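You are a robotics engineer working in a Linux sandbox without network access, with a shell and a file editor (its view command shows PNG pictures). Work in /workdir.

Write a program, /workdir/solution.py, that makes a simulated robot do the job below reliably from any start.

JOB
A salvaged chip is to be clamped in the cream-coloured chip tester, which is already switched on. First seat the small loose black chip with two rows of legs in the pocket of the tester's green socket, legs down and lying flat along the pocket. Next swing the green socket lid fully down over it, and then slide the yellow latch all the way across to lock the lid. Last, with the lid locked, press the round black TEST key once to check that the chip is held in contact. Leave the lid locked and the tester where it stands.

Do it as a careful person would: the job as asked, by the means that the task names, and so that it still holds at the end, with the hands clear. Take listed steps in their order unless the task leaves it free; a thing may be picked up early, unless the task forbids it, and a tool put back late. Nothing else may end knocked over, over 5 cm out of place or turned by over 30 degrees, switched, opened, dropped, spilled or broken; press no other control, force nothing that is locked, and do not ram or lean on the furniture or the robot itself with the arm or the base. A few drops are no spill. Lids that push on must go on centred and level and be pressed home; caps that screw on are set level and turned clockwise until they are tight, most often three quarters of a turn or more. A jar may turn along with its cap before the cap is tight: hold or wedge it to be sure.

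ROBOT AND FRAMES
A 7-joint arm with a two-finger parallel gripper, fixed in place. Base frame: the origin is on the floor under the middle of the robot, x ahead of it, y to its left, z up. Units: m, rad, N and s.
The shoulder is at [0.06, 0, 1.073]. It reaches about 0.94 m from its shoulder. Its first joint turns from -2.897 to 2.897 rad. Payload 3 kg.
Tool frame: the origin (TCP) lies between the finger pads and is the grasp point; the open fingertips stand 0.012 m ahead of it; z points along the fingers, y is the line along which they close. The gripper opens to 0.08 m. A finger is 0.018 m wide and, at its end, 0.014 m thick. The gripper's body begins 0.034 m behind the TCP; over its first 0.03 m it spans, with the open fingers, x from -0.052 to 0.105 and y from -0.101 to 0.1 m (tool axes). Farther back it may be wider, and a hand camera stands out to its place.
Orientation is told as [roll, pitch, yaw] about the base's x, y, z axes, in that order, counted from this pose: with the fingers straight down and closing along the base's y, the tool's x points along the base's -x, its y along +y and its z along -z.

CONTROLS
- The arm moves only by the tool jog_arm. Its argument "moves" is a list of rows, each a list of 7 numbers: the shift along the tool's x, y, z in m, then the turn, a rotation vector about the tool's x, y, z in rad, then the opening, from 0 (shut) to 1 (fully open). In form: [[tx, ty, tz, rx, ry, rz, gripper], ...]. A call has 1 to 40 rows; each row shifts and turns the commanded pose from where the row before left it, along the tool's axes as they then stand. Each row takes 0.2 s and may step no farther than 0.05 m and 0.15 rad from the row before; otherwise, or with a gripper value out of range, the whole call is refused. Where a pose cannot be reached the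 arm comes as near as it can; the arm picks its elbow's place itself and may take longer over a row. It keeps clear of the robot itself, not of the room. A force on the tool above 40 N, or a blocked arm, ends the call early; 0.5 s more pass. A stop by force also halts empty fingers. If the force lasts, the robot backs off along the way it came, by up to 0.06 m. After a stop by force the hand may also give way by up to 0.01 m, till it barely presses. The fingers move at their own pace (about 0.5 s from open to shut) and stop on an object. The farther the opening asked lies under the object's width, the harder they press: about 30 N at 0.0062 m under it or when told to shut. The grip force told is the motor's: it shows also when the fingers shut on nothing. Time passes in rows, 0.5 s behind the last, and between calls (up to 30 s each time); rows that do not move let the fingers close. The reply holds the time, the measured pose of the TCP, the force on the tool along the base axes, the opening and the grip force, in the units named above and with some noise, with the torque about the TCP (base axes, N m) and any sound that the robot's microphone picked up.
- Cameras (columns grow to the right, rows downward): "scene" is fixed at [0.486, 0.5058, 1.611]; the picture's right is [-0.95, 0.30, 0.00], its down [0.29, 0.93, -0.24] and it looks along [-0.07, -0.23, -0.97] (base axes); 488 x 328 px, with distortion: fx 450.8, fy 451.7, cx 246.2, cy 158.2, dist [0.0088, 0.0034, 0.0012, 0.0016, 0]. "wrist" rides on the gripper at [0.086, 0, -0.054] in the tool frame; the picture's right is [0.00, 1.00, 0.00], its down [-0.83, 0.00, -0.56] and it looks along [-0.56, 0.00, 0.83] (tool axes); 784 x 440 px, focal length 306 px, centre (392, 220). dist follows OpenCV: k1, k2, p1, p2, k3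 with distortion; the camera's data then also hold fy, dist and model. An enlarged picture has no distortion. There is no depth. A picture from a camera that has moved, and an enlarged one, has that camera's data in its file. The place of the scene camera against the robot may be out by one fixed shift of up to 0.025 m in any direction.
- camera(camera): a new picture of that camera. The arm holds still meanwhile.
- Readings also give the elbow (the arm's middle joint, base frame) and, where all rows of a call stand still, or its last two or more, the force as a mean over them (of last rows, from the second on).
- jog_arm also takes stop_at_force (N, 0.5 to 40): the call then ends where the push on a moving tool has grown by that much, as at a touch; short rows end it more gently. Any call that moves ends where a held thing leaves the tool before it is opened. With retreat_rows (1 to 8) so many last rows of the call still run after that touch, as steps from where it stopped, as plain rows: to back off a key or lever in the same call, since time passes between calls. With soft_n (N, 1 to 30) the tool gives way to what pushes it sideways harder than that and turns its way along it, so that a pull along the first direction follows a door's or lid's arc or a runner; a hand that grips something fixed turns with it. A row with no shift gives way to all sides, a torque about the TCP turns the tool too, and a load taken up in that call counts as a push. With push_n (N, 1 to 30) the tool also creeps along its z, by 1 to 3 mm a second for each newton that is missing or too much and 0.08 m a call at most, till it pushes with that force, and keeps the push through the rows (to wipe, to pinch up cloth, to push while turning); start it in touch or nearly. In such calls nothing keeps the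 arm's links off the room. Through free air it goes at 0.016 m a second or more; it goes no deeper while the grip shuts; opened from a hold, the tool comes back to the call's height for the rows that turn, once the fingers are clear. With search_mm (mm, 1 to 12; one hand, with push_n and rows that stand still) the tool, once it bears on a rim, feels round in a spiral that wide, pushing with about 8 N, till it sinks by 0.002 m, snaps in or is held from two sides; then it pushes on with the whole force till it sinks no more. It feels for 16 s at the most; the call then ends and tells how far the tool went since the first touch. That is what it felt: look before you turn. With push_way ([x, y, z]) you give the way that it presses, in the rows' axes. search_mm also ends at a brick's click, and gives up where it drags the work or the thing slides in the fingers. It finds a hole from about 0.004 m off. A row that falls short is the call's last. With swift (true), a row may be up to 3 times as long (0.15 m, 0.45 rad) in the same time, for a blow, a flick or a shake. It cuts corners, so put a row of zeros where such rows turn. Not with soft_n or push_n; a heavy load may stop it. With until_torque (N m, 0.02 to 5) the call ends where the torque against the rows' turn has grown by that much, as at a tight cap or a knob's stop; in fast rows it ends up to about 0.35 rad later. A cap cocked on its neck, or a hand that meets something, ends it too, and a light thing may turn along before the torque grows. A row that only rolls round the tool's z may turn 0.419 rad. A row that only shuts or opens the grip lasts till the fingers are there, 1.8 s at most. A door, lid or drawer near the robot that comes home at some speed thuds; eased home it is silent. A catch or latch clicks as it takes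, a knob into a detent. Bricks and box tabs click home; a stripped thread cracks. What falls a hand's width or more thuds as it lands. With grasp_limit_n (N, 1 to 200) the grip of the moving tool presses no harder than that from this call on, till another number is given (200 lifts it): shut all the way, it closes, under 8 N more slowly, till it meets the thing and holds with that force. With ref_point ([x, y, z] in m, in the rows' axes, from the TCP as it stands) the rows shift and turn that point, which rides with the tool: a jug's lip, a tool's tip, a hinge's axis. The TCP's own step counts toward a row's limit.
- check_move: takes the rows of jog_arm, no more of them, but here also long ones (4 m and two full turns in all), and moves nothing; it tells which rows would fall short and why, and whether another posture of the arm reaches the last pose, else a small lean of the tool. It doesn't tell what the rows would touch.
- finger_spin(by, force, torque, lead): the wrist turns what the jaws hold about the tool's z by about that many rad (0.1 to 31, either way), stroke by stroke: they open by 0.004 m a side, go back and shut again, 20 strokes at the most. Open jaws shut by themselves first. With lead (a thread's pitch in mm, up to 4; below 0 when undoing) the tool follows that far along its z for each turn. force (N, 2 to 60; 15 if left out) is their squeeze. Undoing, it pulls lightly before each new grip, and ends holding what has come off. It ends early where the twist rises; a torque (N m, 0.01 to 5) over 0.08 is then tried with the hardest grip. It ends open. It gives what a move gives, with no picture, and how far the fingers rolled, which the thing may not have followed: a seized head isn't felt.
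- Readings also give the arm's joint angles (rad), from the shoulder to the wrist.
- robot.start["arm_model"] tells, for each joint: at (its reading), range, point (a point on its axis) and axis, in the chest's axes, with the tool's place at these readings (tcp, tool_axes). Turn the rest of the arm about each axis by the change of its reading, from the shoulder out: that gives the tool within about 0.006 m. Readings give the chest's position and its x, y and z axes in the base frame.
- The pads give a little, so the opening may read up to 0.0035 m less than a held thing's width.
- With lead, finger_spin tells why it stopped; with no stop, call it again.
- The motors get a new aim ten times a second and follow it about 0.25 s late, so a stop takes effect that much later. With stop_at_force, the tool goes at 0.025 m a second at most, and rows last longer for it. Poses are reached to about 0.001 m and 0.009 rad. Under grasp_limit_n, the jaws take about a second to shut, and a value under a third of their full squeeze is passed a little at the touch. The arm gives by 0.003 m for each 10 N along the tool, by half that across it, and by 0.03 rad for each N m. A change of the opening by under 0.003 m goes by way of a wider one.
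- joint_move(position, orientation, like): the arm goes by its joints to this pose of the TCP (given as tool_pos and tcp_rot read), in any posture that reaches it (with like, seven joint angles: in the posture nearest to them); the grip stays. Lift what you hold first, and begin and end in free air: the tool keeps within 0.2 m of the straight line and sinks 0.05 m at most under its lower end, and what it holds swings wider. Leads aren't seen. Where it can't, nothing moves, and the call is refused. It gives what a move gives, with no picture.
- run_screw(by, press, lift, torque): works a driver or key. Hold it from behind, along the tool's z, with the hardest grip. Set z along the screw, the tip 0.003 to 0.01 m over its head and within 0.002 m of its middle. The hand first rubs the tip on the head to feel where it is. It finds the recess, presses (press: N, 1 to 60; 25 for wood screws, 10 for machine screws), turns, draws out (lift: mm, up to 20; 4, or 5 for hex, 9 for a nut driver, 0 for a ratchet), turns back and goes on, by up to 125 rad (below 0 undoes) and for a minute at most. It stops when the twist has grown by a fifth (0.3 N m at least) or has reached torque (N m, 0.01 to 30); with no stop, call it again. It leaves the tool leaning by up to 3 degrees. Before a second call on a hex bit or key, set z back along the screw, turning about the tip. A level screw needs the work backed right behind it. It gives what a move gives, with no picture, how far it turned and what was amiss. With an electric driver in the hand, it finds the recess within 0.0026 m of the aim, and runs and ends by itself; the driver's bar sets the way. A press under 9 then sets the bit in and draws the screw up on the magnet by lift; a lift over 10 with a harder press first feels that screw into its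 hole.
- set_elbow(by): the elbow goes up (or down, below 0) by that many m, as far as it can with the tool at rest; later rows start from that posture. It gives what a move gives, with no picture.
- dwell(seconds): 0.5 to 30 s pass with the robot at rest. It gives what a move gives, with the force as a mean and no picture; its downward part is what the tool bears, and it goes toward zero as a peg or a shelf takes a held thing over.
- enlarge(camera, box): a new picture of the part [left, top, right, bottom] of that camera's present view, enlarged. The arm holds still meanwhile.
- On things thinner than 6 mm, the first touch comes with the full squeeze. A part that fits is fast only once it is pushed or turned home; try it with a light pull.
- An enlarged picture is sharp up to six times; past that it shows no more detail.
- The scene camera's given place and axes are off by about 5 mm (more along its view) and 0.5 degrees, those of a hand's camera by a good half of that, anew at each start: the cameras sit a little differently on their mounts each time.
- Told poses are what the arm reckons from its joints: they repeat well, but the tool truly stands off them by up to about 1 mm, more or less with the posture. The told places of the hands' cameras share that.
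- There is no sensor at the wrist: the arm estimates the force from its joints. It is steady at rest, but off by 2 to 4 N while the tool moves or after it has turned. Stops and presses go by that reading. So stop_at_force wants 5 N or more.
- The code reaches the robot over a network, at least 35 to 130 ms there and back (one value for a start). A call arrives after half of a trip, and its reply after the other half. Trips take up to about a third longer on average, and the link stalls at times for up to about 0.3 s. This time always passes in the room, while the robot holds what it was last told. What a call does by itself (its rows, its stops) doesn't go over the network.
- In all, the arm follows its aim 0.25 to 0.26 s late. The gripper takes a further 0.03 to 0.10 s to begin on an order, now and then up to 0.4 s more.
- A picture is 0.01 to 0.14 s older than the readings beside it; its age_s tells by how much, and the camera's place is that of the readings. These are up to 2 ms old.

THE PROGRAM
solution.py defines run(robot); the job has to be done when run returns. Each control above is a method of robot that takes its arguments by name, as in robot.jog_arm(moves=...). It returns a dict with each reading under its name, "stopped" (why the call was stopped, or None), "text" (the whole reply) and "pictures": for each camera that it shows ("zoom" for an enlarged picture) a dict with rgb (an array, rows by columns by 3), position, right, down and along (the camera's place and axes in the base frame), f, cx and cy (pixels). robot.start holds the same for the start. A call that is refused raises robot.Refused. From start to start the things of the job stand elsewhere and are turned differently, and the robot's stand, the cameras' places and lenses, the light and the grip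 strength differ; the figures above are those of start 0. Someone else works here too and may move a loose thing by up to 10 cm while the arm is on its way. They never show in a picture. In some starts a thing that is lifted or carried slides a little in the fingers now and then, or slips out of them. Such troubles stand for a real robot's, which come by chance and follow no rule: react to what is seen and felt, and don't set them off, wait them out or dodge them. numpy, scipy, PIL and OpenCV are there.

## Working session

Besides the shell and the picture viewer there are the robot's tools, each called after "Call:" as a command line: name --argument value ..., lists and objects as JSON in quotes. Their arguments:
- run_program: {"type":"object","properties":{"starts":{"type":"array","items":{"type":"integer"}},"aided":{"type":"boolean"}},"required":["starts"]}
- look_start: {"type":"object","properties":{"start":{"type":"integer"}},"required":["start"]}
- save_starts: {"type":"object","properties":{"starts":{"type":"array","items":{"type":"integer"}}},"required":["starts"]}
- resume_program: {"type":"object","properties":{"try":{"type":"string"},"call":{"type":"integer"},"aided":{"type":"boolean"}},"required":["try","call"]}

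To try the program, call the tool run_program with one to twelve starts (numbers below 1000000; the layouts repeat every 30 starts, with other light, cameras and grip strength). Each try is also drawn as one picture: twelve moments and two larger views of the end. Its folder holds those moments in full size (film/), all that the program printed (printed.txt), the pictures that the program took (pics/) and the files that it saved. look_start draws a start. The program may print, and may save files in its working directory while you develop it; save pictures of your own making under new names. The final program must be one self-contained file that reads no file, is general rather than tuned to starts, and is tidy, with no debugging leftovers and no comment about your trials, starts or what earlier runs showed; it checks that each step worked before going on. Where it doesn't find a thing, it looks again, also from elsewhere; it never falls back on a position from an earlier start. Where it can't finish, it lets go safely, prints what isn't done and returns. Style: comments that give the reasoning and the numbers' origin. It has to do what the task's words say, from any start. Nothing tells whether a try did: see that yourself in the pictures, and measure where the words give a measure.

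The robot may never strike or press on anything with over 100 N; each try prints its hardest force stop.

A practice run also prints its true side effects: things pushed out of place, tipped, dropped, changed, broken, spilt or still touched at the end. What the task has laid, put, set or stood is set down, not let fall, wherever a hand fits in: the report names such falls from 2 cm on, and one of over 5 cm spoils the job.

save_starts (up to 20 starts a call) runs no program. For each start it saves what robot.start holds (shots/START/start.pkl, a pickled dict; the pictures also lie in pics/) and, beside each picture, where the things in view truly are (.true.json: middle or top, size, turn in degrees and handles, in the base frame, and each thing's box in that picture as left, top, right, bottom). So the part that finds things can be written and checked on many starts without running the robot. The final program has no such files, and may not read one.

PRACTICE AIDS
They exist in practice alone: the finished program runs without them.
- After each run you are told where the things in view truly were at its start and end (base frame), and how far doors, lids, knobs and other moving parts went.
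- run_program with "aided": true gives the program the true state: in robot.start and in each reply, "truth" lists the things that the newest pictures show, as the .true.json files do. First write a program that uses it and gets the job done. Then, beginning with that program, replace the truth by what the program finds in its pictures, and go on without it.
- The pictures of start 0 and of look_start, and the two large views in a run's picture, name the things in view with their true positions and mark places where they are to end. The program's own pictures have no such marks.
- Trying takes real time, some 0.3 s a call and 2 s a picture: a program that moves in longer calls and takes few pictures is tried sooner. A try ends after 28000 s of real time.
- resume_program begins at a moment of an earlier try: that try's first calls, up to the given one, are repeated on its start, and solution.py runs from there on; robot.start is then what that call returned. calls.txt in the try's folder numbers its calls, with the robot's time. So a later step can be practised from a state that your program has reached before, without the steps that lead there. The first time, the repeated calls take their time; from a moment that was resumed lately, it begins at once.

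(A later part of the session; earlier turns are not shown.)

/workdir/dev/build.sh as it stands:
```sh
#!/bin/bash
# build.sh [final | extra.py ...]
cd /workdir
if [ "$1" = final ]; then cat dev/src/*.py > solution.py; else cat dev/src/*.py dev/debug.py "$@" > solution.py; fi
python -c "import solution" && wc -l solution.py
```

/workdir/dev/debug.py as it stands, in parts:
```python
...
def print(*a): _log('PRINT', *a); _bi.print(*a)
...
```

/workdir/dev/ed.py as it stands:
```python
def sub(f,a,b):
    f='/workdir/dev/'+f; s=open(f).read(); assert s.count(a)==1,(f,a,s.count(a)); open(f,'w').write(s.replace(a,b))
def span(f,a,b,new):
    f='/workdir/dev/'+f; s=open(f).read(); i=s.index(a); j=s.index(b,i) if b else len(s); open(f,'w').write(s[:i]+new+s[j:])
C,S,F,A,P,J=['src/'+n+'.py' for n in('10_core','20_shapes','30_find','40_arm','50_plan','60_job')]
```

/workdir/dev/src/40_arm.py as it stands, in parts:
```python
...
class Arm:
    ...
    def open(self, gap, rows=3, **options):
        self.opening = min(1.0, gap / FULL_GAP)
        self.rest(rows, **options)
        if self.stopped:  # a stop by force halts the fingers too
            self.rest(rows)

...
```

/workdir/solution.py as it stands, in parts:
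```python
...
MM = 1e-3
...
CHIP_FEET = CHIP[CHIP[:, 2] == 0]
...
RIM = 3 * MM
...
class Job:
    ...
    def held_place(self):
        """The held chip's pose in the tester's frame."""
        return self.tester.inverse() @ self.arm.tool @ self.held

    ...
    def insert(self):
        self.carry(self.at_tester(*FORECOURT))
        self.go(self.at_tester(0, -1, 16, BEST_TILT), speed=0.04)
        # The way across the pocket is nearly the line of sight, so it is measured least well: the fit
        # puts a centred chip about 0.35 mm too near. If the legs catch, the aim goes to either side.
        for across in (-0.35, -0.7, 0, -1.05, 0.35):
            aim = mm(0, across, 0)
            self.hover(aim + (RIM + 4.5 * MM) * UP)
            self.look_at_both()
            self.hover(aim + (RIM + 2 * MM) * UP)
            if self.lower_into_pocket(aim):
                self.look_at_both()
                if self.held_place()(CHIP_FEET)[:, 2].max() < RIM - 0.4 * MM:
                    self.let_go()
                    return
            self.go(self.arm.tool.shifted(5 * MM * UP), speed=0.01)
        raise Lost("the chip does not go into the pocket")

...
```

```bash
cd /workdir && cat dev/src/30_find.py dev/src/40_arm.py
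```

```text
# ---------------------------------------------------------------- finding things

LEVEL = [2 * MM] * 3 + [0.2 * DEG] * 2 + [8 * DEG]  # the doubt in the pose of a thing that stands flat
TIPPED = [2 * MM] * 3 + [2 * DEG] * 3  # of one whose tilt has been measured before
LOOSE = [2 * MM] * 3 + [8 * DEG] * 3  # and of one whose tilt is a guess


def shade_and_tints(rgb):
    """Brightness, redness and yellowness on a log scale, where light and colour cast only add constants."""
    r, g, b = np.moveaxis(np.log(rgb + 10), -1, 0)
    return np.stack([(r + g + b) / 3, r - g, g - b], -1).astype(np.float32)


def tester_sketch(yaw, cell):
    """The tester on the bench as seen from above, painted in plain colours."""
    half = round(0.09 / cell) * cell
    x, y, _ = np.moveaxis(plane_grid(Pose.level(-yaw, (0, 0, 0)), half, half, cell / 2), -1, 0) / MM

    def patch(left, right, front, back):
        return (left <= x) & (x <= right) & (front <= y) & (y <= back)

    sketch = np.full((*x.shape, 3), (190, 150, 100), np.float32)
    for where, colour in [(patch(-61, 61, -79, 69), (210, 205, 185)),  # case
                          (patch(-36, 36, 28, 52), (150, 165, 150)),  # display
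                          (patch(-20, 20, -12, 32), (50, 120, 100)),  # socket and lid
                          (patch(-10, 10, -4, 4), (170, 165, 130)),  # pocket
                          (patch(-40, -28, -24, -14), (210, 180, 60)),  # latch
                          (patch(-40, -31, -65, -55), (50, 50, 50)),  # the switch's slot
                          (patch(-31, -19, -65, -55), (210, 80, 70)),  # switch
                          (np.hypot(x - 44, y - 1) < 9, (110, 140, 210)),  # trimmer
                          (np.hypot(x - 35, y + 57) < 11, (70, 70, 65))]:  # TEST key
        sketch[where] = colour
    return cv2.pyrDown(sketch)


def find_tester(view, around, half, yaws, cell):
    """The best match of the sketch within half (m) of a point, as its correlation and pose."""
    grid = plane_grid(Pose.level(0, around), half + 0.09, half + 0.09, cell)
    seen = cv2.split(shade_and_tints(cv2.GaussianBlur(view.colours(grid)[0], (0, 0), 0.7)))
    matches = []
    for yaw in yaws:
        sketch = cv2.split(shade_and_tints(tester_sketch(yaw, cell)))
        score = np.mean([cv2.matchTemplate(a, b, cv2.TM_CCOEFF_NORMED) for a, b in zip(seen, sketch)], 0)
        border = len(sketch[0]) // 2
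        places = grid[border:-border, border:-border]
        score *= view.inside(view.project(places))
        best = np.unravel_index(score.argmax(), score.shape)
        matches.append((score[best], Pose.level(yaw, places[best])))
    return max(matches, key=lambda match: match[0])


def ring_colours(view, middle, radius):
    angles = np.arange(0, 360, 4) * DEG
    ring = middle + radius * np.stack([np.cos(angles), np.sin(angles), 0 * angles], -1)
    return shade_and_tints(view.colours(ring[None])[0][0])


def plainness(view, middle):
    """The share of a ring round a place that has one colour: a loose chip lies by itself."""
    colours = ring_colours(view, middle, 17 * MM)
    return np.mean((abs(colours - np.median(colours, 0)) < (0.25, 0.08, 0.12)).all(1))


def bare_wood(view, middle, radius):
    """A mask of the pixels that show the bench, whose colour is taken from a ring on it."""
    off = shade_and_tints(cv2.GaussianBlur(view.rgb, (0, 0), 1)) - np.median(ring_colours(view, middle, radius), 0)
    # Shadows and highlights change the shade much and the tints little.
    wood = ((off > (-1.0, -0.11, -0.15)) & (off < (0.7, 0.10, 0.17))).all(-1).astype(np.uint8)
    # Specks, burn marks and leads are too thin to be in the hand's way.
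    return cv2.morphologyEx(cv2.medianBlur(wood, 5), cv2.MORPH_CLOSE, np.ones((7, 7)))


def dark_bars(view, around, half, cell, count):
    """The places within half (m) of a point that look most like the chip's body, as chip poses.

    A place scores by how much darker it is than the least bright of its four sides, so cables
    and the edges of large dark things, which go on past the ends, score nothing. A chip on its
    side shows mostly glinting legs: it scores in the same way by being less brown than the wood.
    """
    grid = plane_grid(Pose.level(0, around + CHIP_MIDDLE), half + 0.015, half + 0.015, cell)
    rgb, in_view = view.colours(grid)
    looks = np.log(np.stack([rgb[..., :2].mean(-1) + 10, np.maximum(rgb[..., 0] - rgb[..., 2], 0) + 60], -1))
    yaws = np.arange(0, 180, 7.5) * DEG
    scores = []
    for yaw in yaws:
        x, y, _ = np.moveaxis(plane_grid(Pose.level(-yaw, (0, 0, 0)), 0.016, 0.016, cell), -1, 0) / MM
        parts = [(abs(x) < 9.3) & (abs(y) < 2.8)]
        parts += [(abs(x - 12.2 * side) < 2.2) & (abs(y) < 2.8) for side in (-1, 1)]
        parts += [(abs(x) < 9.3) & (abs(y - 5.8 * side) < 2.2) for side in (-1, 1)]
        body, *sides = [cv2.filter2D(looks, -1, part / part.sum()) for part in parts]
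        scores.append((np.min(sides, 0) - body).max(-1))
    score = np.max(scores, 0) * in_view * (abs(grid - around)[..., :2].max(-1) <= half)
    peaks = np.argwhere((score == ndimage.maximum_filter(score, int(0.02 / cell))) & (score > 0.15))
    peaks = sorted(map(tuple, peaks), key=lambda peak: -score[peak] * plainness(view, grid[peak]) ** 5)
    return [Pose.level(yaws[np.argmax([s[peak] for s in scores])], grid[peak] - CHIP_MIDDLE)
            for peak in peaks[:count]]


def fit_shape(shape, view, pose, doubt, reach, others=()):
    """Fits a shape twice, since which of its edges show depends on where it is."""
    for reach in (reach, 0.6 * MM):
        pose, share = fit_pose([(view, shape(view, pose, others))], pose, doubt, reach)
    return pose, share


def best_fit(fits):
    return max(fits, key=lambda fit: fit[1])


def fit_chip(shape, view, guesses, doubt, others=()):
    """The best fit of the chip from some guesses, as its pose and the share of its edges found."""
    def fit(guess):
        return fit_shape(shape, view, guess, doubt, 1.2 * MM, others)

    # The legs all look alike, so a fit may have locked on one leg off.
    first = best_fit(map(fit, guesses))
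    return best_fit([first] + [fit(first[0].nudged(mm(step, 0, 0, 0, 0, 0))) for step in (-2.54, 2.54)])


def fit_loose_chip(view, guesses, others):
    """Fits the chip the way up that it is guessed to lie, or failing that, any other way up."""
    if np.sin(guesses[0].slant) > 0.25:  # known to be tipped: a low view would only mistake its top for its back
        return fit_chip(chip_edges, view, guesses, TIPPED, others)
    first = fit_chip(chip_edges, view, guesses, LEVEL if guesses[0].slant < 1 * DEG else TIPPED, others)
    if not 0.2 < first[1] < 0.85:
        return first
    guessed, fitted = (Pose.level(chip.yaw, chip(CHIP_MIDDLE) - CHIP_MIDDLE) for chip in (guesses[0], first[0]))
    starts = [fitted] + [guessed.nudged(mm(0, aside, 0, 0, 0, 0)) for aside in (0, -1.2, 1.2)]
    # On flat ground it rests at one of the first angles; at the others it has to lean on something.
    fits = [fit_chip(chip_edges, view, [pose @ rolled(roll * DEG) for pose in starts for roll in rolls], LOOSE, others)
            for rolls in ((0, -90, 90, -118, 118, 180), (-45, -22, 22, 45))]
    # More freedom always fits a little better, so a change of mind and a lean each need clear evidence.
    return max([first] + fits,
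               key=lambda fit: fit[1] + 0.1 * (fit is first) - 0.1 * (6 * DEG < fit[0].slant < 75 * DEG))


def paleness(view, chip):
    """How bright the chip's spine is, against the bright parts of the picture. Gloss brings it to 0.6."""
    spine = chip(mm(*itertools.product(np.linspace(-8, 8, 33), [0], [5.9])))
    return np.percentile(view.colours(spine[None])[0].mean(-1), 70) / np.percentile(view.rgb.mean(-1), 90)


def with_notch(view, chip):
    """The chip's pose, turned end for end if that is needed to have its notch at -x."""
    def shade(x, y, half_x):
        patch = plane_grid(chip.nudged(mm(x, y, 6.45, 0, 0, 0)), half_x * MM, 0.5 * MM, 0.1 * MM)
        return view.colours(patch)[0].mean()

    def signs(end):
        """The notch is darker than the top beside it, and the upper line of print is the longer one."""
        return shade(7 * end, 0, 0.4) - shade(8.8 * end, 0, 0.3) + shade(3 * end, -1.1 * end, 1.8)

    return chip if signs(-1) > signs(1) else chip @ Pose.level(np.pi, (0, 0, 0))


def middle_of_colour(view, tester, height, test):
    """The middle (tester's frame) and the area of what passes a colour test, taken to lie at a height on the tester."""
    grid = plane_grid(Pose.level(0, height * UP), 55 * MM, 45 * MM, 0.5 * MM)
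    rgb, in_view = view.colours(tester(grid))
    colours = shade_and_tints(rgb)
    # Tints count from those of the case, which makes up most of the brighter half.
    case = np.median(colours[colours[..., 0] >= np.median(colours[..., 0])], 0)
    labels, count = ndimage.label(test(*np.moveaxis(colours - case, -1, 0)[1:]) & in_view)
    if count == 0:
        return np.zeros(3), 0.0
    patch = grid[labels == np.bincount(labels[labels > 0]).argmax()]
    return patch.mean(0), len(patch) * (0.5 * MM) ** 2


def read_display(view, tester):
    """The word that the display shows, or None. The words' widths are in mm; the letters are 15 mm high."""
    cell = 0.4
    rgb = view.colours(tester(plane_grid(Pose.level(0, DISPLAY), 40 * MM, 15 * MM, cell * MM)))[0]
    ink = cv2.GaussianBlur(-rgb[::-1].mean(-1), (0, 0), 1.5)

    def likeness(word, width):
        sample = cv2.putText(np.zeros((120, 500), np.uint8), word, (20, 90), cv2.FONT_HERSHEY_SIMPLEX, 3, 255, 11)
        left, top, across, down = cv2.boundingRect(sample)
        sample = cv2.resize(sample[top:top + down, left:left + across], (int(width / cell), int(15 / cell)))
        sample = cv2.GaussianBlur(np.pad(sample, 4).astype(np.float32), (0, 0), 1.5)
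        return cv2.matchTemplate(ink, sample, cv2.TM_CCOEFF_NORMED).max(), word

    score, word = max(likeness(*entry) for entry in (("5.0 V", 52.5), ("PASS", 58), ("PINS", 51), ("EMPTY", 62)))
    return word if score > 0.45 else None


def locate_camera(views):
    """The hand camera's true place on the tool, from its views of the two open finger pads.

    The views come with the nominal place. The true one is off by some millimetres, which is
    many times the chip's play in the pocket.
    """
    sights = [(view, pad_edges(side)) for view, side in zip(views, (-1, 1))]
    guesses = [np.zeros(3)] + [7 * MM * sign * axis for axis in CAMERA.R.T for sign in (-1, 1)]
    fits = [fit_pose(sights, Pose.level(0, guess), [6 * MM] * 3 + [0.3 * DEG] * 3, 5 * MM) for guess in guesses]
    pads, share = max(fits, key=lambda fit: fit[1])
    return pads.inverse() @ CAMERA, share


# ---------------------------------------------------------------- the arm

FINGERS_DOWN = np.diag([-1.0, 1.0, -1.0])
TIP = mm(0, 0, 12)
FULL_GAP = 80 * MM
TOUCH = 8  # N: twice the error of the force reading
SHOULDER = np.array([0.06, 0.0, 1.073])


def hand(heading, tilt, tip):
    """The tool's pose with its fingertips at tip and its camera looking along heading.

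    A tilt above 0 leans the hand away from the camera's side, so the camera looks more steeply down.
    """
    axes = turn([0, 0, heading]) @ turn([0, tilt, 0]) @ FINGERS_DOWN
    return Pose(axes, tip - axes @ TIP)


def level_tilt(held):
    """The hand's tilt at which a thing is level that it holds in this pose."""
    return np.arctan2(held.R[0, 2], -held.R[2, 2])


def bearing(point):
    return np.arctan2(point[1] - SHOULDER[1], point[0] - SHOULDER[0])


def twist(tool):
    """About the last joint's angle from the middle of its range (2.9 rad either way)."""
    return wrap(bearing(tool.p) - np.arctan2(-tool.R[0, 1], tool.R[1, 1]) + 45 * DEG)


def wrist(tool):
    """Where the forearm ends: by the arm's model, 207 mm behind the TCP and 88 mm to the shoulder's side."""
    aside = tool.inverse()(SHOULDER) * (1, 1, 0)
    return tool(mm(0, 0, -207) + 88 * MM * aside / np.linalg.norm(aside))


def stretch(tool):
    """From shoulder to wrist. The arm is straight at 0.719 m."""
    return np.linalg.norm(wrist(tool) - SHOULDER)


def within_reach(tool, limit=0.7):
    """The pose, drawn toward the robot if the arm would be stretched beyond the limit."""
    while stretch(tool) > limit:
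        tool = tool.shifted(turn(bearing(tool.p) * UP) @ mm(-2, 0, 0))
    return tool


def between(start, goal, step, turn_step):
    """Poses that take the fingertips straight to a goal, turning the way that the last joint allows."""
    spin = wrap(bearing(goal.p) - bearing(start.p)) - (twist(goal) - twist(start))
    lean = turn_vector(start.R.T @ turn(-spin * UP) @ goal.R)
    way = goal(TIP) - start(TIP)
    count = int(max(np.linalg.norm(way) / step, (abs(spin) + np.linalg.norm(lean)) / turn_step)) + 1
    limit = max(0.71, stretch(start), stretch(goal)) + 0.1 * MM
    for part in np.arange(1, count + 1) / count:
        axes = turn(part * spin * UP) @ start.R @ turn(part * lean)
        yield within_reach(Pose(axes, start(TIP) + part * way - axes @ TIP), limit)


def along(poses, step, turn_step):
    return [pose for start, goal in zip(poses, poses[1:]) for pose in between(start, goal, step, turn_step)]


class Arm:
    """Moves and pictures in terms of poses.

    Rows shift the commanded pose, and here they always lead from the measured pose to the goal.
    So asking for the same goal again takes out what friction in the joints has left over.
    """

    def __init__(self, robot):
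        self.robot = robot
        self.camera = CAMERA
        self.opening = 1.0
        self.note(robot.start)

    def note(self, reply):
        axes = Rotation.from_euler("xyz", reply["tcp_rot"]).as_matrix() @ FINGERS_DOWN
        self.tool = Pose(axes, reply["tool_pos"])
        self.gap = reply["width"]
        self.stopped = reply.get("stopped")
        self.fell_short = "out of reach" in reply["text"]
        self.clicked = "click" in reply["text"]

    def jog(self, rows, **options):
        self.note(self.robot.jog_arm(moves=[[*map(float, row), self.opening] for row in rows], **options))

    def rows_to(self, goals, speed):
        rows, at = [], self.tool
        poses = along([at, *goals], 0.2 * speed, 0.14)  # a row takes 0.2 s
        for pose in along([at, *poses], 0.045, 0.145):  # and may step 0.05 m and 0.15 rad
            step = at.inverse() @ pose
            rows.append(np.r_[step.p.round(4), turn_vector(step.R).round(3)])
            at = at.nudged(rows[-1])
        return rows

    def move(self, *goals, speed=0.2, **options):
        """Goes through the goals; tells whether it got there without a stop."""
        rows = self.rows_to(goals, speed)
        for first in range(0, len(rows), 40):
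            self.jog(rows[first:first + 40], **options)
            if self.stopped or self.fell_short:
                return False
        return True

    def feel(self, goal):
        """Moves slowly and stops at a touch."""
        return self.move(goal, speed=0.025, stop_at_force=TOUCH)

    def shift(self, shift, **options):
        return self.move(self.tool.shifted(shift), **options)

    def land(self, goal):
        """Comes down on a pose, again and again until the sticking joints happen to stop at its height.

        Tells whether the way was free: friction alone leaves the hand no more than about 1 mm short.
        """
        self.move(goal, speed=0.005)
        lowered = 0.0
        for _ in range(8):
            miss = goal.p - self.tool.p
            lowered -= 0.6 * miss[2]
            if (abs(miss) < mm(1, 1, 0.4)).all():
                break
            if lowered > 2 * MM or miss[2] < -2.2 * MM:  # the fingertips stand on something: take the load off
                self.shift((lowered - 0.4 * miss[2]) * UP, speed=0.005)
                break
            self.move(self.tool.shifted(3 * MM * UP), self.tool.shifted(0.6 * miss), speed=0.005)
        return miss[2] > -2.2 * MM

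    def rise_to(self, z):
        if self.tool(TIP)[2] < z - 2 * MM:
            self.shift((z - self.tool(TIP)[2]) * UP, speed=0.1)

    def rest(self, rows=2, **options):
        self.jog(np.zeros((rows, 6)), **options)

    def open(self, gap, rows=3, **options):
        self.opening = min(1.0, gap / FULL_GAP)
        self.rest(rows, **options)
        if self.stopped:  # a stop by force halts the fingers too
            self.rest(rows)

    def shut(self, force, gap=0.0):
        self.open(gap, 10, grasp_limit_n=force)

    def view(self, picture):
        """A hand camera's picture, with the camera at its true place on the tool."""
        view = View(picture)
        # A picture tells the tool's axes with more digits than a reading does.
        self.tool = Pose(view.pose.R @ CAMERA.R.T, self.tool.p)
        view.pose = self.tool @ self.camera
        return view

    def enlarge(self, camera, whole, point, zoom):
        half = whole.size / zoom / 2
        middle = np.clip(whole.project(point), half, whole.size - half)
        frame = np.r_[middle - half, middle + half].tolist()
        return self.robot.enlarge(camera=camera, box=frame)["pictures"]["zoom"]

    def look(self, point=None, zoom=6):
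        """The hand camera's whole view, or a close-up of a point."""
        self.rest()  # the arm creeps on for a moment after a move
        if point is None:
            return self.view(self.robot.camera(camera="wrist")["pictures"]["wrist"])
        whole = View(self.robot.start["pictures"]["wrist"], self.tool @ self.camera)
        return self.view(self.enlarge("wrist", whole, point, zoom))

    def fingers(self):
        return [self.tool(corners) for corners in fingertips(self.gap)]

    def calibrate(self):
        """Finds the hand camera's true place; the fingers must be wide open before something bright."""
        whole = View(self.robot.start["pictures"]["wrist"], CAMERA)
        views = [View(self.enlarge("wrist", whole, mm(0, 45 * side, 2), 3), CAMERA) for side in (-1, 1)]
        camera, share = locate_camera(views)
        if share > 0.8:
            self.camera = camera
        return share > 0.8
```

```bash
cd /workdir && cat dev/src/50_plan.py; cat dev/debug.py; cat dev/ins.py; ls; ls runs 2>/dev/null | tail
```

```text
# ---------------------------------------------------------------- planning grips and ways

# In the socket the hand stands in front of the open lid, with the camera to the front. More upright
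# than this it would touch the lid; flatter, the camera could no longer judge the socket.
SEATING_TILTS = (-19 * DEG, -1 * DEG)
BEST_TILT = -9 * DEG
# On the bench the camera limits the tilt one way, and the gripper's body the other.
TILTS = np.array([-21, -17, -13, -9, -5, 5, 15, 25, 35, 45]) * DEG


def skin(corners, spacing):
    """Points all over a box's surface."""
    low, high = corners.min(0), corners.max(0)
    axes = [np.linspace(a, b, int(np.ceil((b - a) / spacing)) + 1) for a, b in zip(low, high)]
    points = np.stack(np.meshgrid(*axes), -1).reshape(-1, 3)
    return points[((points == low) | (points == high)).any(1)]


HAND_SKIN = np.concatenate([skin(box((-22, 22), (-102, 102), (-90, -34)), 11 * MM),  # the gripper's body
                            skin(box((22, 105), (-22, 22), (-80, -49)), 11 * MM),  # the camera
                            skin(box((-52, -22), (-27, 27), (-80, -50)), 11 * MM),  # its bracket
                            skin(box((-50, 50), (-50, 50), (-260, -90)), 25 * MM)])  # the last joint
FOREARM_SKIN = skin(box((-60, 200), (-90, 90), (-55, 55)), 25 * MM)
SIGHT = np.linspace(CAMERA.p, TIP + mm(25, 0, -12), 12)  # from the camera to the near end of a chip


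@functools.cache
def finger_skin(gap):
    """Points on the fingers, also on their way from wide open to shut.

    A finger is 14 mm thick at its end and grows to 27 mm toward the body.
    """
    inner = gap / MM / 2
    steps = [box((-11, 11), (side * inner, side * (inner + thick)), z)
             for side in (-1, 1) for thick, z in ((18, (-12, -6)), (22, (-18, -12)), (27, (-34, -18)))]
    on_the_way = [finger_skin(gap - 20 * MM)] if gap > 40 * MM else []
    return np.concatenate([skin(corners, 9 * MM) for corners in fingertips(gap) + steps] + on_the_way)


@dataclasses.dataclass
class Grip:
    """A way to take the chip: the tool's pose in the chip's frame, and what the fingers close on."""
    pose: Pose
    by_ends: bool
    can_seat: bool
    cost: float
    rakes: bool = False

    @property
    def gap(self):
        return min(FULL_GAP, 2 * abs(self.pose.inverse()(CHIP)[:, 1]).max() + (7 if self.by_ends else 10) * MM)

    @property
    def force(self):
        """The body takes a firm grip, the legs only a light one."""
        return 18 if self.by_ends else 8


def grips():
    """All grips worth trying. One that cannot seat the chip costs a second pick-up on top."""
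    # Askew, the pads turn the chip square. Near its diagonal they hold two corners, and it may spring out.
    for quarter, skew, tilt, offset in itertools.product(range(4), range(-30, 31, 15), TILTS, range(-8, 9, 2)):
        by_ends = quarter % 2 == 1
        if by_ends and abs(offset) > 6:
            continue
        can_seat = quarter == 1 and skew == offset == 0 and SEATING_TILTS[0] < tilt < SEATING_TILTS[1]
        # A tilted pad, 17.6 mm wide, grips with its lower corner, which lies below and beside its middle.
        # For seating, 2.2 mm of leg stay free under that corner; else it only has to clear the bench.
        corner = 8.8 * np.sin(tilt)
        tip = mm(offset - corner, 0, (2.2 if by_ends and abs(tilt) < 20 * DEG else 1.2) + abs(corner))
        pose = Pose.level((90 * quarter + skew) * DEG, (0, 0, 0)) @ hand(0, tilt, tip)
        cost = (4 * (not can_seat) + (not by_ends) + abs(tilt - BEST_TILT) / (15 * DEG)
                + abs(skew) / 15 + 3 * (by_ends and abs(skew) > 20) + abs(offset) / 2)
        grip = Grip(pose, by_ends, can_seat, cost)
        yield grip
        if tilt == TILTS[-1]:
            # Wide open, one finger reaches some millimetres farther out, and rakes the chip in as it shuts.
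            for side in (-1, 1):
                aside = side * (FULL_GAP - grip.gap) / 2 * pose.R[:, 1]
                yield Grip(pose.shifted(aside), by_ends, False, cost + 2, rakes=True)


class Room:
    """What is known of the free space round the tester.

    There is no depth, but a line of sight that ends on bare wood, or on the tester, has met nothing else.
    """

    def __init__(self, tester):
        self.tester = tester
        self.masks = []

    @property
    def bench(self):
        return self.tester.p[2] - CASE_HEIGHT

    def remember(self, view, middle, radius):
        """Takes in a view; a ring of that radius round middle must lie mostly on bare wood."""
        mask = bare_wood(view, np.r_[middle[:2], self.bench], radius)
        for part in (CASE, LID_FOOT, LID_HEAD):
            if ((self.tester(part) - view.pose.p) @ view.pose.R[:, 2] > 0.02).all():
                cv2.fillConvexPoly(mask, cv2.convexHull(view.project(self.tester(part)).astype(np.int32)), 1)
        self.masks.append((view, mask))

    def unseen(self, points):
        """Those of the points that no view has shown to be free."""
        for view, mask in self.masks:
            column, row = view.project(points).T
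            points = points[ndimage.map_coordinates(mask, [row, column], order=0) == 0]
        return points

    def clearance(self, points, parts=(CASE, HINGE, LID_FOOT, LID_HEAD, OPEN_LATCH, SWITCH, TRIMMER)):
        local = self.tester.inverse()(points)
        return min(np.linalg.norm(local - np.clip(local, part.min(0), part.max(0)), axis=-1).min() for part in parts)

    def risk(self, tool, gap):
        """0 for a pose that is easy to reach and seen to be free, infinite for one that is ruled out."""
        if stretch(tool) > 0.719 or abs(twist(tool)) > 2.7:
            return np.inf
        slope = np.arcsin((SHOULDER - wrist(tool))[2] / stretch(tool))
        forearm = Pose(turn((bearing(wrist(tool)) + np.pi) * UP) @ turn([0, -slope, 0]), wrist(tool))
        bulk, fingers = np.concatenate([tool(HAND_SKIN), forearm(FOREARM_SKIN)]), tool(finger_skin(gap))
        # The fingertips may come as near to the tester's top as they do to the bench.
        lifted = fingers + 3 * MM * UP * (fingers[:, 2].min() > self.tester.p[2] - 2 * MM)
        clearance = min(self.clearance(bulk), self.clearance(lifted), bulk[:, 2].min() - self.bench)
        if clearance < 0.5 * MM:
            return np.inf
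        points = np.concatenate([bulk, fingers])
        # Most things on a bench are low: an unseen point counts for less the higher it is.
        heights = self.unseen(points[points[:, 2] < self.bench + 0.12])[:, 2] - self.bench
        return (2 * np.log1p(np.exp(-heights / 0.025).sum()) + max(0, 4 * MM / clearance - 0.5)
                + max(0, stretch(tool) - 0.705) / (3 * MM) + 4 * (self.clearance(tool(SIGHT)) == 0))

    def safest_grip(self, chip, options):
        """The grip with the least cost and risk, and that sum."""
        best, least = None, np.inf
        for grip in sorted(options, key=lambda grip: grip.cost):
            if grip.cost >= least:
                break
            total = grip.cost + self.risk(chip @ grip.pose, grip.gap)
            if total < least:
                best, least = grip, total
        return best, least

    def free_spot(self, chip, grip):
        """A pose on bare wood, near the chip, where this grip can set it down and a seating grip take it."""
        options = [g for g in grips() if g.can_seat and g.cost < 0.1]
        spots = plane_grid(Pose.level(0, np.r_[chip.p[:2], self.bench]), 0.3, 0.3, 0.025).reshape(-1, 3)
        best, least = None, np.inf
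        for spot in sorted(spots, key=lambda spot: np.linalg.norm(spot - chip.p)):
            far = np.linalg.norm(spot - chip.p) / 0.1
            if far >= least:
                break
            patch = plane_grid(Pose.level(0, spot), 0.03, 0.03, 0.01).reshape(-1, 3)
            if len(self.unseen(patch)) or self.clearance(patch) < 0.01:
                continue
            for eighths in range(-3, 5):
                pose = Pose.level(chip.yaw + eighths * 45 * DEG, spot)
                total = far + abs(eighths) / 8 + self.risk(pose @ grip.pose, grip.gap)
                if total < least:
                    total += self.safest_grip(pose, options)[1]
                if total < least:
                    best, least = pose, total
        if best is None:
            raise Stuck("there is no free spot to set the chip down")
        return best

    def way(self, start, goal, gap):
        """Waypoints that carry the chip from start to above goal, round the lid, latch and switch.

        With the fingertips 16 mm over the case and the hand upright, its body passes 4 mm above the
        lid, and the chip is never as much as 5 cm above what it would fall on.
        """
        ends = [pose.shifted((self.tester.p[2] + 16 * MM - pose(TIP)[2]) * UP) for pose in (start, goal)]
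        corners = self.tester(mm((-80, -95, 16), (20, -95, 16), (80, -35, 16), (80, 85, 16), (-80, 85, 16)))
        routes = [np.array([ends[0](TIP), *via, ends[1](TIP)])
                  for count in range(4) for via in itertools.permutations(corners, count)]

        def run_up(route):
            return np.r_[0, np.cumsum(np.linalg.norm(np.diff(route, axis=0), axis=1) + 1e-6)]

        def upright(point, angle):
            """Far out, the hand keeps as much of its first tilt as it needs to reach."""
            poses = [hand(bearing(point) + 45 * DEG - angle, part * np.arcsin(start.R[2, 0]), point)
                     for part in np.linspace(0, 1, 6)]
            return next((pose for pose in poses if stretch(pose) < 0.705), poses[-1])

        # A chip that has fallen close to the latch or the switch leaves less margin from the outset.
        for margin, route in itertools.product(mm(7, 3, 0), sorted(routes, key=lambda route: run_up(route)[-1])):
            twists = twist(start) + (twist(goal) - twist(start)) * run_up(route) / run_up(route)[-1]
            poses = [ends[0], *map(upright, route, twists), ends[1]]
            if all(self.clearance(pose(finger_skin(gap))) > margin and self.clearance(pose(HAND_SKIN)) > 0.43 * margin
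                   for pose in along(poses, 6 * MM, 0.1)):
                return poses
        raise Stuck("there is no free way for the chip")




# ======== dev logging only (never in the final file) ========
import pickle as _pk, traceback as _tb, builtins as _bi
np.set_printoptions(precision=2, suppress=True, linewidth=200)
_L = []; _V = []; _J = []
def _log(*a): _L.append(' '.join(str(x) for x in a))
def print(*a): _log('PRINT', *a); _bi.print(*a)
def _vec(p): return np.r_[p.p * 1e3, Rotation.from_matrix(p.R).as_euler('xyz') / DEG]
def _rel(p):
    j = _J[-1]
    return (j.tester.inverse() @ p) if j.room else p
def _fmt(r):
    if isinstance(r, Pose): return str(_vec(_rel(r) if r.p[2] > .5 else r))
    if isinstance(r, Grip): return f'Grip ends={r.by_ends} seat={r.can_seat} tilt={np.arcsin(r.pose.R[2,0])/DEG:.0f} tip={r.pose(TIP)*1e3} cost={r.cost:.1f}'
    if isinstance(r, (tuple, list)): return '(' + ', '.join(_fmt(x) for x in r) + ')'
    if isinstance(r, (float, np.floating)): return f'{r:.4g}'
    if isinstance(r, np.ndarray): return str((r * 1e3).round(1))
    return str(r)
def _wrap(owner, name, enter=False):
    g = globals(); f = g.get(name) if owner is None else getattr(owner, name, None)
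    if f is None: return
    def w(*a, **k):
        if enter: _log('>', name)
        r = f(*a, **k)
        if r is not None or not enter: _log('=', name, _fmt(r))
        if _V and name in ('fit_chip',): _V[-1].setdefault('fits', []).append((r[0].R, r[0].p, r[1]))
        if name == 'fit_socket': _log('   tester', _vec(a[0].tester)); _V[-1]['tester2'] = (a[0].tester.R, a[0].tester.p)
        return r
    g.__setitem__(name, w) if owner is None else setattr(owner, name, w)
for _n in ('find_tester', 'fit_chip', 'read_display', 'middle_of_colour'): _wrap(None, _n)
for _n in ('fit_socket', 'look_at_both', 'chip_in_socket', 'spot_chip', 'latch_place', 'lid_is_down', 'display', 'fit_lid', 'look_again', 'is_seated'): _wrap(Job, _n)
for _n in ('pick', 'grasp', 'carry', 'fetch', 'insert', 'lower_into_pocket', 'let_go', 'look_for_chip', 'set_down', 'drag'): _wrap(Job, _n, True)
_wrap(Room, 'free_spot')
_ji = Job.__init__
def _init(s, r): _J.append(s); s.room = None; s.held = None; _ji(s, r)
Job.__init__ = _init
_cg = Room.safest_grip
def _p(s, chip, options):
    r = _cg(s, chip, options)
    if len(options) > 9: _log('GRIP', _fmt(r), _fmt(chip), r[0] and _fmt(stretch(chip @ r[0].pose)))
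    return r
Room.safest_grip = _p
_note = Arm.note
def _n2(s, r):
    _note(s, r); j = _J[-1]; t = _rel(s.tool)
    heard = [l for l in r['text'].splitlines() if 'heard' in l or 'short' in l or 'reach' in l]
    _log(f"  t{r['time']:.0f} tip", (t(TIP) * 1e3).round(1), f"tilt {np.arcsin(t.R[2,0])/DEG:.1f} w {r['width']*1e3:.1f} F", np.round(r.get('mean force', r['ft_force']), 1), (r.get('stopped') or '')[:160], *heard, ('chip ' + str(_vec(t @ j.held))) if j.held else '')
Arm.note = _n2
_view = Arm.view
def _v2(s, pic):
    v = _view(s, pic); j = _J[-1]
    _V.append(dict(pic={k: x for k, x in pic.items() if k != 'rgb'}, png=cv2.imencode('.png', np.asarray(pic['rgb']))[1], pose=(v.pose.R, v.pose.p), tool=(s.tool.R, s.tool.p), gap=s.gap, tester=(j.tester.R, j.tester.p), held=j.held and (j.held.R, j.held.p)))
    _log('VIEW', len(_V) - 1); return v
Arm.view = _v2
_lc = locate_camera
def locate_camera(v):
    r = _lc(v); _log('= camera', _vec(CAMERA.inverse() @ r[0]), round(r[1], 2)); return r
_run = run
def run(robot):
    try: _run(robot)
    except Exception: print(_tb.format_exc())
    finally:
        open('log.txt', 'w').write('\n'.join(_L) + '\n'); _pk.dump(_V, open('views.pkl', 'wb'))
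import sys,glob,re,numpy as np
np.set_printoptions(precision=2,suppress=True,linewidth=200)
num=lambda s:np.array(re.findall(r'-?\d+\.?\d*',s),float)
for pat in sys.argv[1:]:
  for f in sorted(glob.glob(f'/workdir/runs/{pat}*/log.txt')):
    L=open(f).read().splitlines();out=[];cur=None
    for i,l in enumerate(L):
        if l.startswith('> lower'):cur=[]
        elif l.startswith('= lower'):
            c=np.array(cur);ins=c[c[:,2]<2.4]
            out.append((f'IN x{ins[:,0].min():.2f}..{ins[:,0].max():.2f} y{ins[:,1].min():.2f}..{ins[:,1].max():.2f}' if 'True' in l else 'blk %.2f %.2f %.2f'%tuple(c[-1,:3]))+f' n{len(c)}');cur=None
        elif cur is not None and ' chip [' in l:cur.append(num(l.split(' chip ')[1]))
        elif l.startswith('= is_seated'):
            s=[x for x in L[i-5:i] if x.startswith('= fit_chip')][-1];out.append(l[12:]+str(num(s)).replace('  ',' '))
    print(f.split('/')[-2][4:],' | '.join(out))
dev
pics
runs
shots
solution.py
start0
028_start24
028_start29
029_start60
029_start63
029_start64
029_start66
029_start67
029_start68
029_start69
029_start88
```

```bash
cd /workdir && cat > dev/second.py <<'E'
import sys,glob,re,numpy as np
np.set_printoptions(precision=2,suppress=True,linewidth=200)
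num=lambda s:np.array(re.findall(r'-?\d+\.?\d*(?:e-?\d+)?',s),float)
for pat in sys.argv[1:]:
  for f in sorted(glob.glob(f'/workdir/runs/{pat}*/log.txt')):
    L=open(f).read().splitlines()
    for i,l in enumerate(L):
        if l.startswith('= lower') and 'True' in l:
            before=[num(x.split(' chip ')[1]) for x in L[i-3:i] if ' chip [' in x][-1]
            fit=[x for x in L[i:i+9] if x.startswith('= fit_chip')]
            nxt=[x for x in L[i+1:i+14] if x.startswith('>') or x.startswith('PRINT')]
            print(f.split('/')[-2], before, num(fit[0]) if fit else None, nxt[:1])
E
python dev/second.py 022 023 029 028
```

```text
022_start31 [ 0.09 -0.12  1.22 -0.34  0.01  0.07] [-0.05 -0.03  1.23  0.26  0.2   0.25  0.98] ['> let_go']
022_start35 [ 0.2  -0.59  1.05 -0.27 -0.25 -0.02] [ 0.1  -0.56  1.16  1.51  0.23  0.65  0.97] ['> let_go']
022_start44 [-0.55 -0.49  1.67  0.04  0.1  -0.06] [-0.52 -0.46  1.7   0.64 -0.07 -0.08  0.98] ['> let_go']
022_start45 [-0.2  -0.09  1.1  -0.54  0.3  -0.02] [-0.19  0.08  1.42  2.51  0.12  0.03  0.98] ['> let_go']
022_start56 [-0.21 -0.27  1.83 -0.22  0.12 -0.05] [-0.12 -0.32  1.89  0.2  -0.46 -0.7   0.96] ['> let_go']
022_start85 [ 0.16 -0.13  1.72  0.03  0.04 -0.34] [ 0.16 -0.16  1.72 -0.05  0.05 -0.32  0.95] ['> let_go']
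023_start115 [-0.12 -0.11  1.61 -0.04 -0.03 -0.02] [-0.21 -0.19  1.69 -0.03 -0.08 -0.29  1.  ] ['> let_go']
023_start31 [-0.38 -0.09  1.66 -0.13 -0.17 -0.02] [-0.41 -0.04  2.06  1.94  0.05  0.11  0.98] ['> let_go']
023_start32 [-0.02 -0.38  0.94 -0.21  0.19 -0.22] [ 0.2  -0.21  1.12  2.39 -1.14 -2.32  0.97] ['> let_go']
023_start42 [ 0.01 -0.16  0.86  0.05 -0.28  0.35] [-0.03 -0.14  1.03 -0.02 -0.11  0.76  1.  ] ['> let_go']
023_start50 [-0.49 -0.25  1.67 -0.44 -0.27  0.11] [-0.44 -0.14  1.64 -0.04  0.12  0.45  0.98] ['> let_go']
023_start74 [ 0.11 -0.7   2.19 -0.24 -0.04  0.23] [ 0.09 -0.74  2.17 -0.42  0.08  0.71  0.99] ['> let_go']
029_start60 [ 0.36 -0.1   1.53  0.23 -0.02  0.01] [ 0.42  0.11  1.98  5.33 -0.25 -0.55  1.  ] ['> let_go']
029_start63 [ 0.33 -0.57  1.68 -0.24  0.08 -0.09] [ 0.39 -0.49  2.24  5.65 -0.17 -0.13  1.  ] ['PRINT Once more: the chip has turned in the fingers.']
029_start63 [ 0.52 -0.16  1.47 -0.18  0.1  -0.22] [ 0.58 -0.17  1.69 -0.59 -0.14 -0.7   0.95] ['> let_go']
029_start64 [ 0.32 -0.32  1.23 -0.17 -0.34 -0.18] [ 0.07 -0.32  1.48  2.99  0.53  1.01  0.95] ['> let_go']
029_start66 [ 0.81 -1.13  0.82 -0.04 -0.29  0.22] [ 0.72 -1.14  0.96  0.43 -0.24  0.42  1.  ] ['> let_go']
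029_start67 [-0.03 -0.34  1.42  0.15 -0.22 -0.09] [-0.14 -0.24  2.24  4.86 -0.02  0.1   0.94] ['PRINT Once more: the chip has turned in the fingers.']
029_start67 [ 0.28 -0.35  1.06 -0.35  0.12 -0.01] [ 0.34 -0.3   1.28  0.24 -0.3  -0.63  0.98] ['> let_go']
029_start68 [-0.17 -0.17  1.61 -0.38  0.18 -0.05] [-0.12 -0.22  1.57 -0.39 -0.05 -0.45  0.98] ['> let_go']
029_start69 [ 0.08 -0.23  1.39 -0.27 -0.15  0.28] [ 0.05 -0.31  1.4  -0.43  0.06  0.25  0.99] ['> let_go']
029_start88 [ 0.01 -0.48  1.58 -0.18  0.11  0.21] [ 0.02 -0.54  1.58 -0.2   0.09  0.15  0.93] ['> let_go']
028_start21 [-0.3  -1.21  1.54  0.01 -0.29  0.43] [-0.22 -0.85  2.14  5.53  0.06  0.31  1.  ] ['PRINT Once more: the chip has turned in the fingers.']
028_start21 [-0.18 -0.4   1.64 -0.16 -0.42  0.39] [-0.17 -0.48  1.76 -0.18 -0.49  0.05  0.93] ['> let_go']
028_start22 [-0.04  0.1   1.28 -0.11  0.05  0.07] [-0.11  0.27  1.79  7.98 -0.17 -0.42  0.99] ['> let_go']
028_start24 [-0.25  0.08  1.17 -0.16  0.2  -0.19] [-0.2   0.14  1.12 -0.28 -0.05 -0.36  1.  ] ['> let_go']
028_start29 [-0.08  0.03  0.83  0.16 -0.16 -0.21] [-0.11  0.02  0.78 -0.02 -0.07  0.11  0.92] ['> let_go']
```

```bash
cd /workdir && python - <<'E'
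exec(open('dev/ed.py').read())
sub(J,"""                if self.held_place()(CHIP_FEET)[:, 2].max() < RIM - 0.4 * MM:
""","""                # With the legs behind the pocket's wall the roll is hard to tell, so the middle line counts.
                if self.held_place()(CHIP_FEET * (1, 0, 1))[:, 2].max() < RIM - 0.5 * MM:
""")
E
dev/build.sh final && awk 'length>120' solution.py; grep -n -i -E "start [0-9]|trial|earlier|debug|pickle|open\(|truth" solution.py | grep -v "\.open(" ; cp solution.py dev/final_candidate.py
```

```text
1424 solution.py
220:        def misses(trial):
221:            moved = pose.nudged(trial)
713:    def open(self, gap, rows=3, **options):
```

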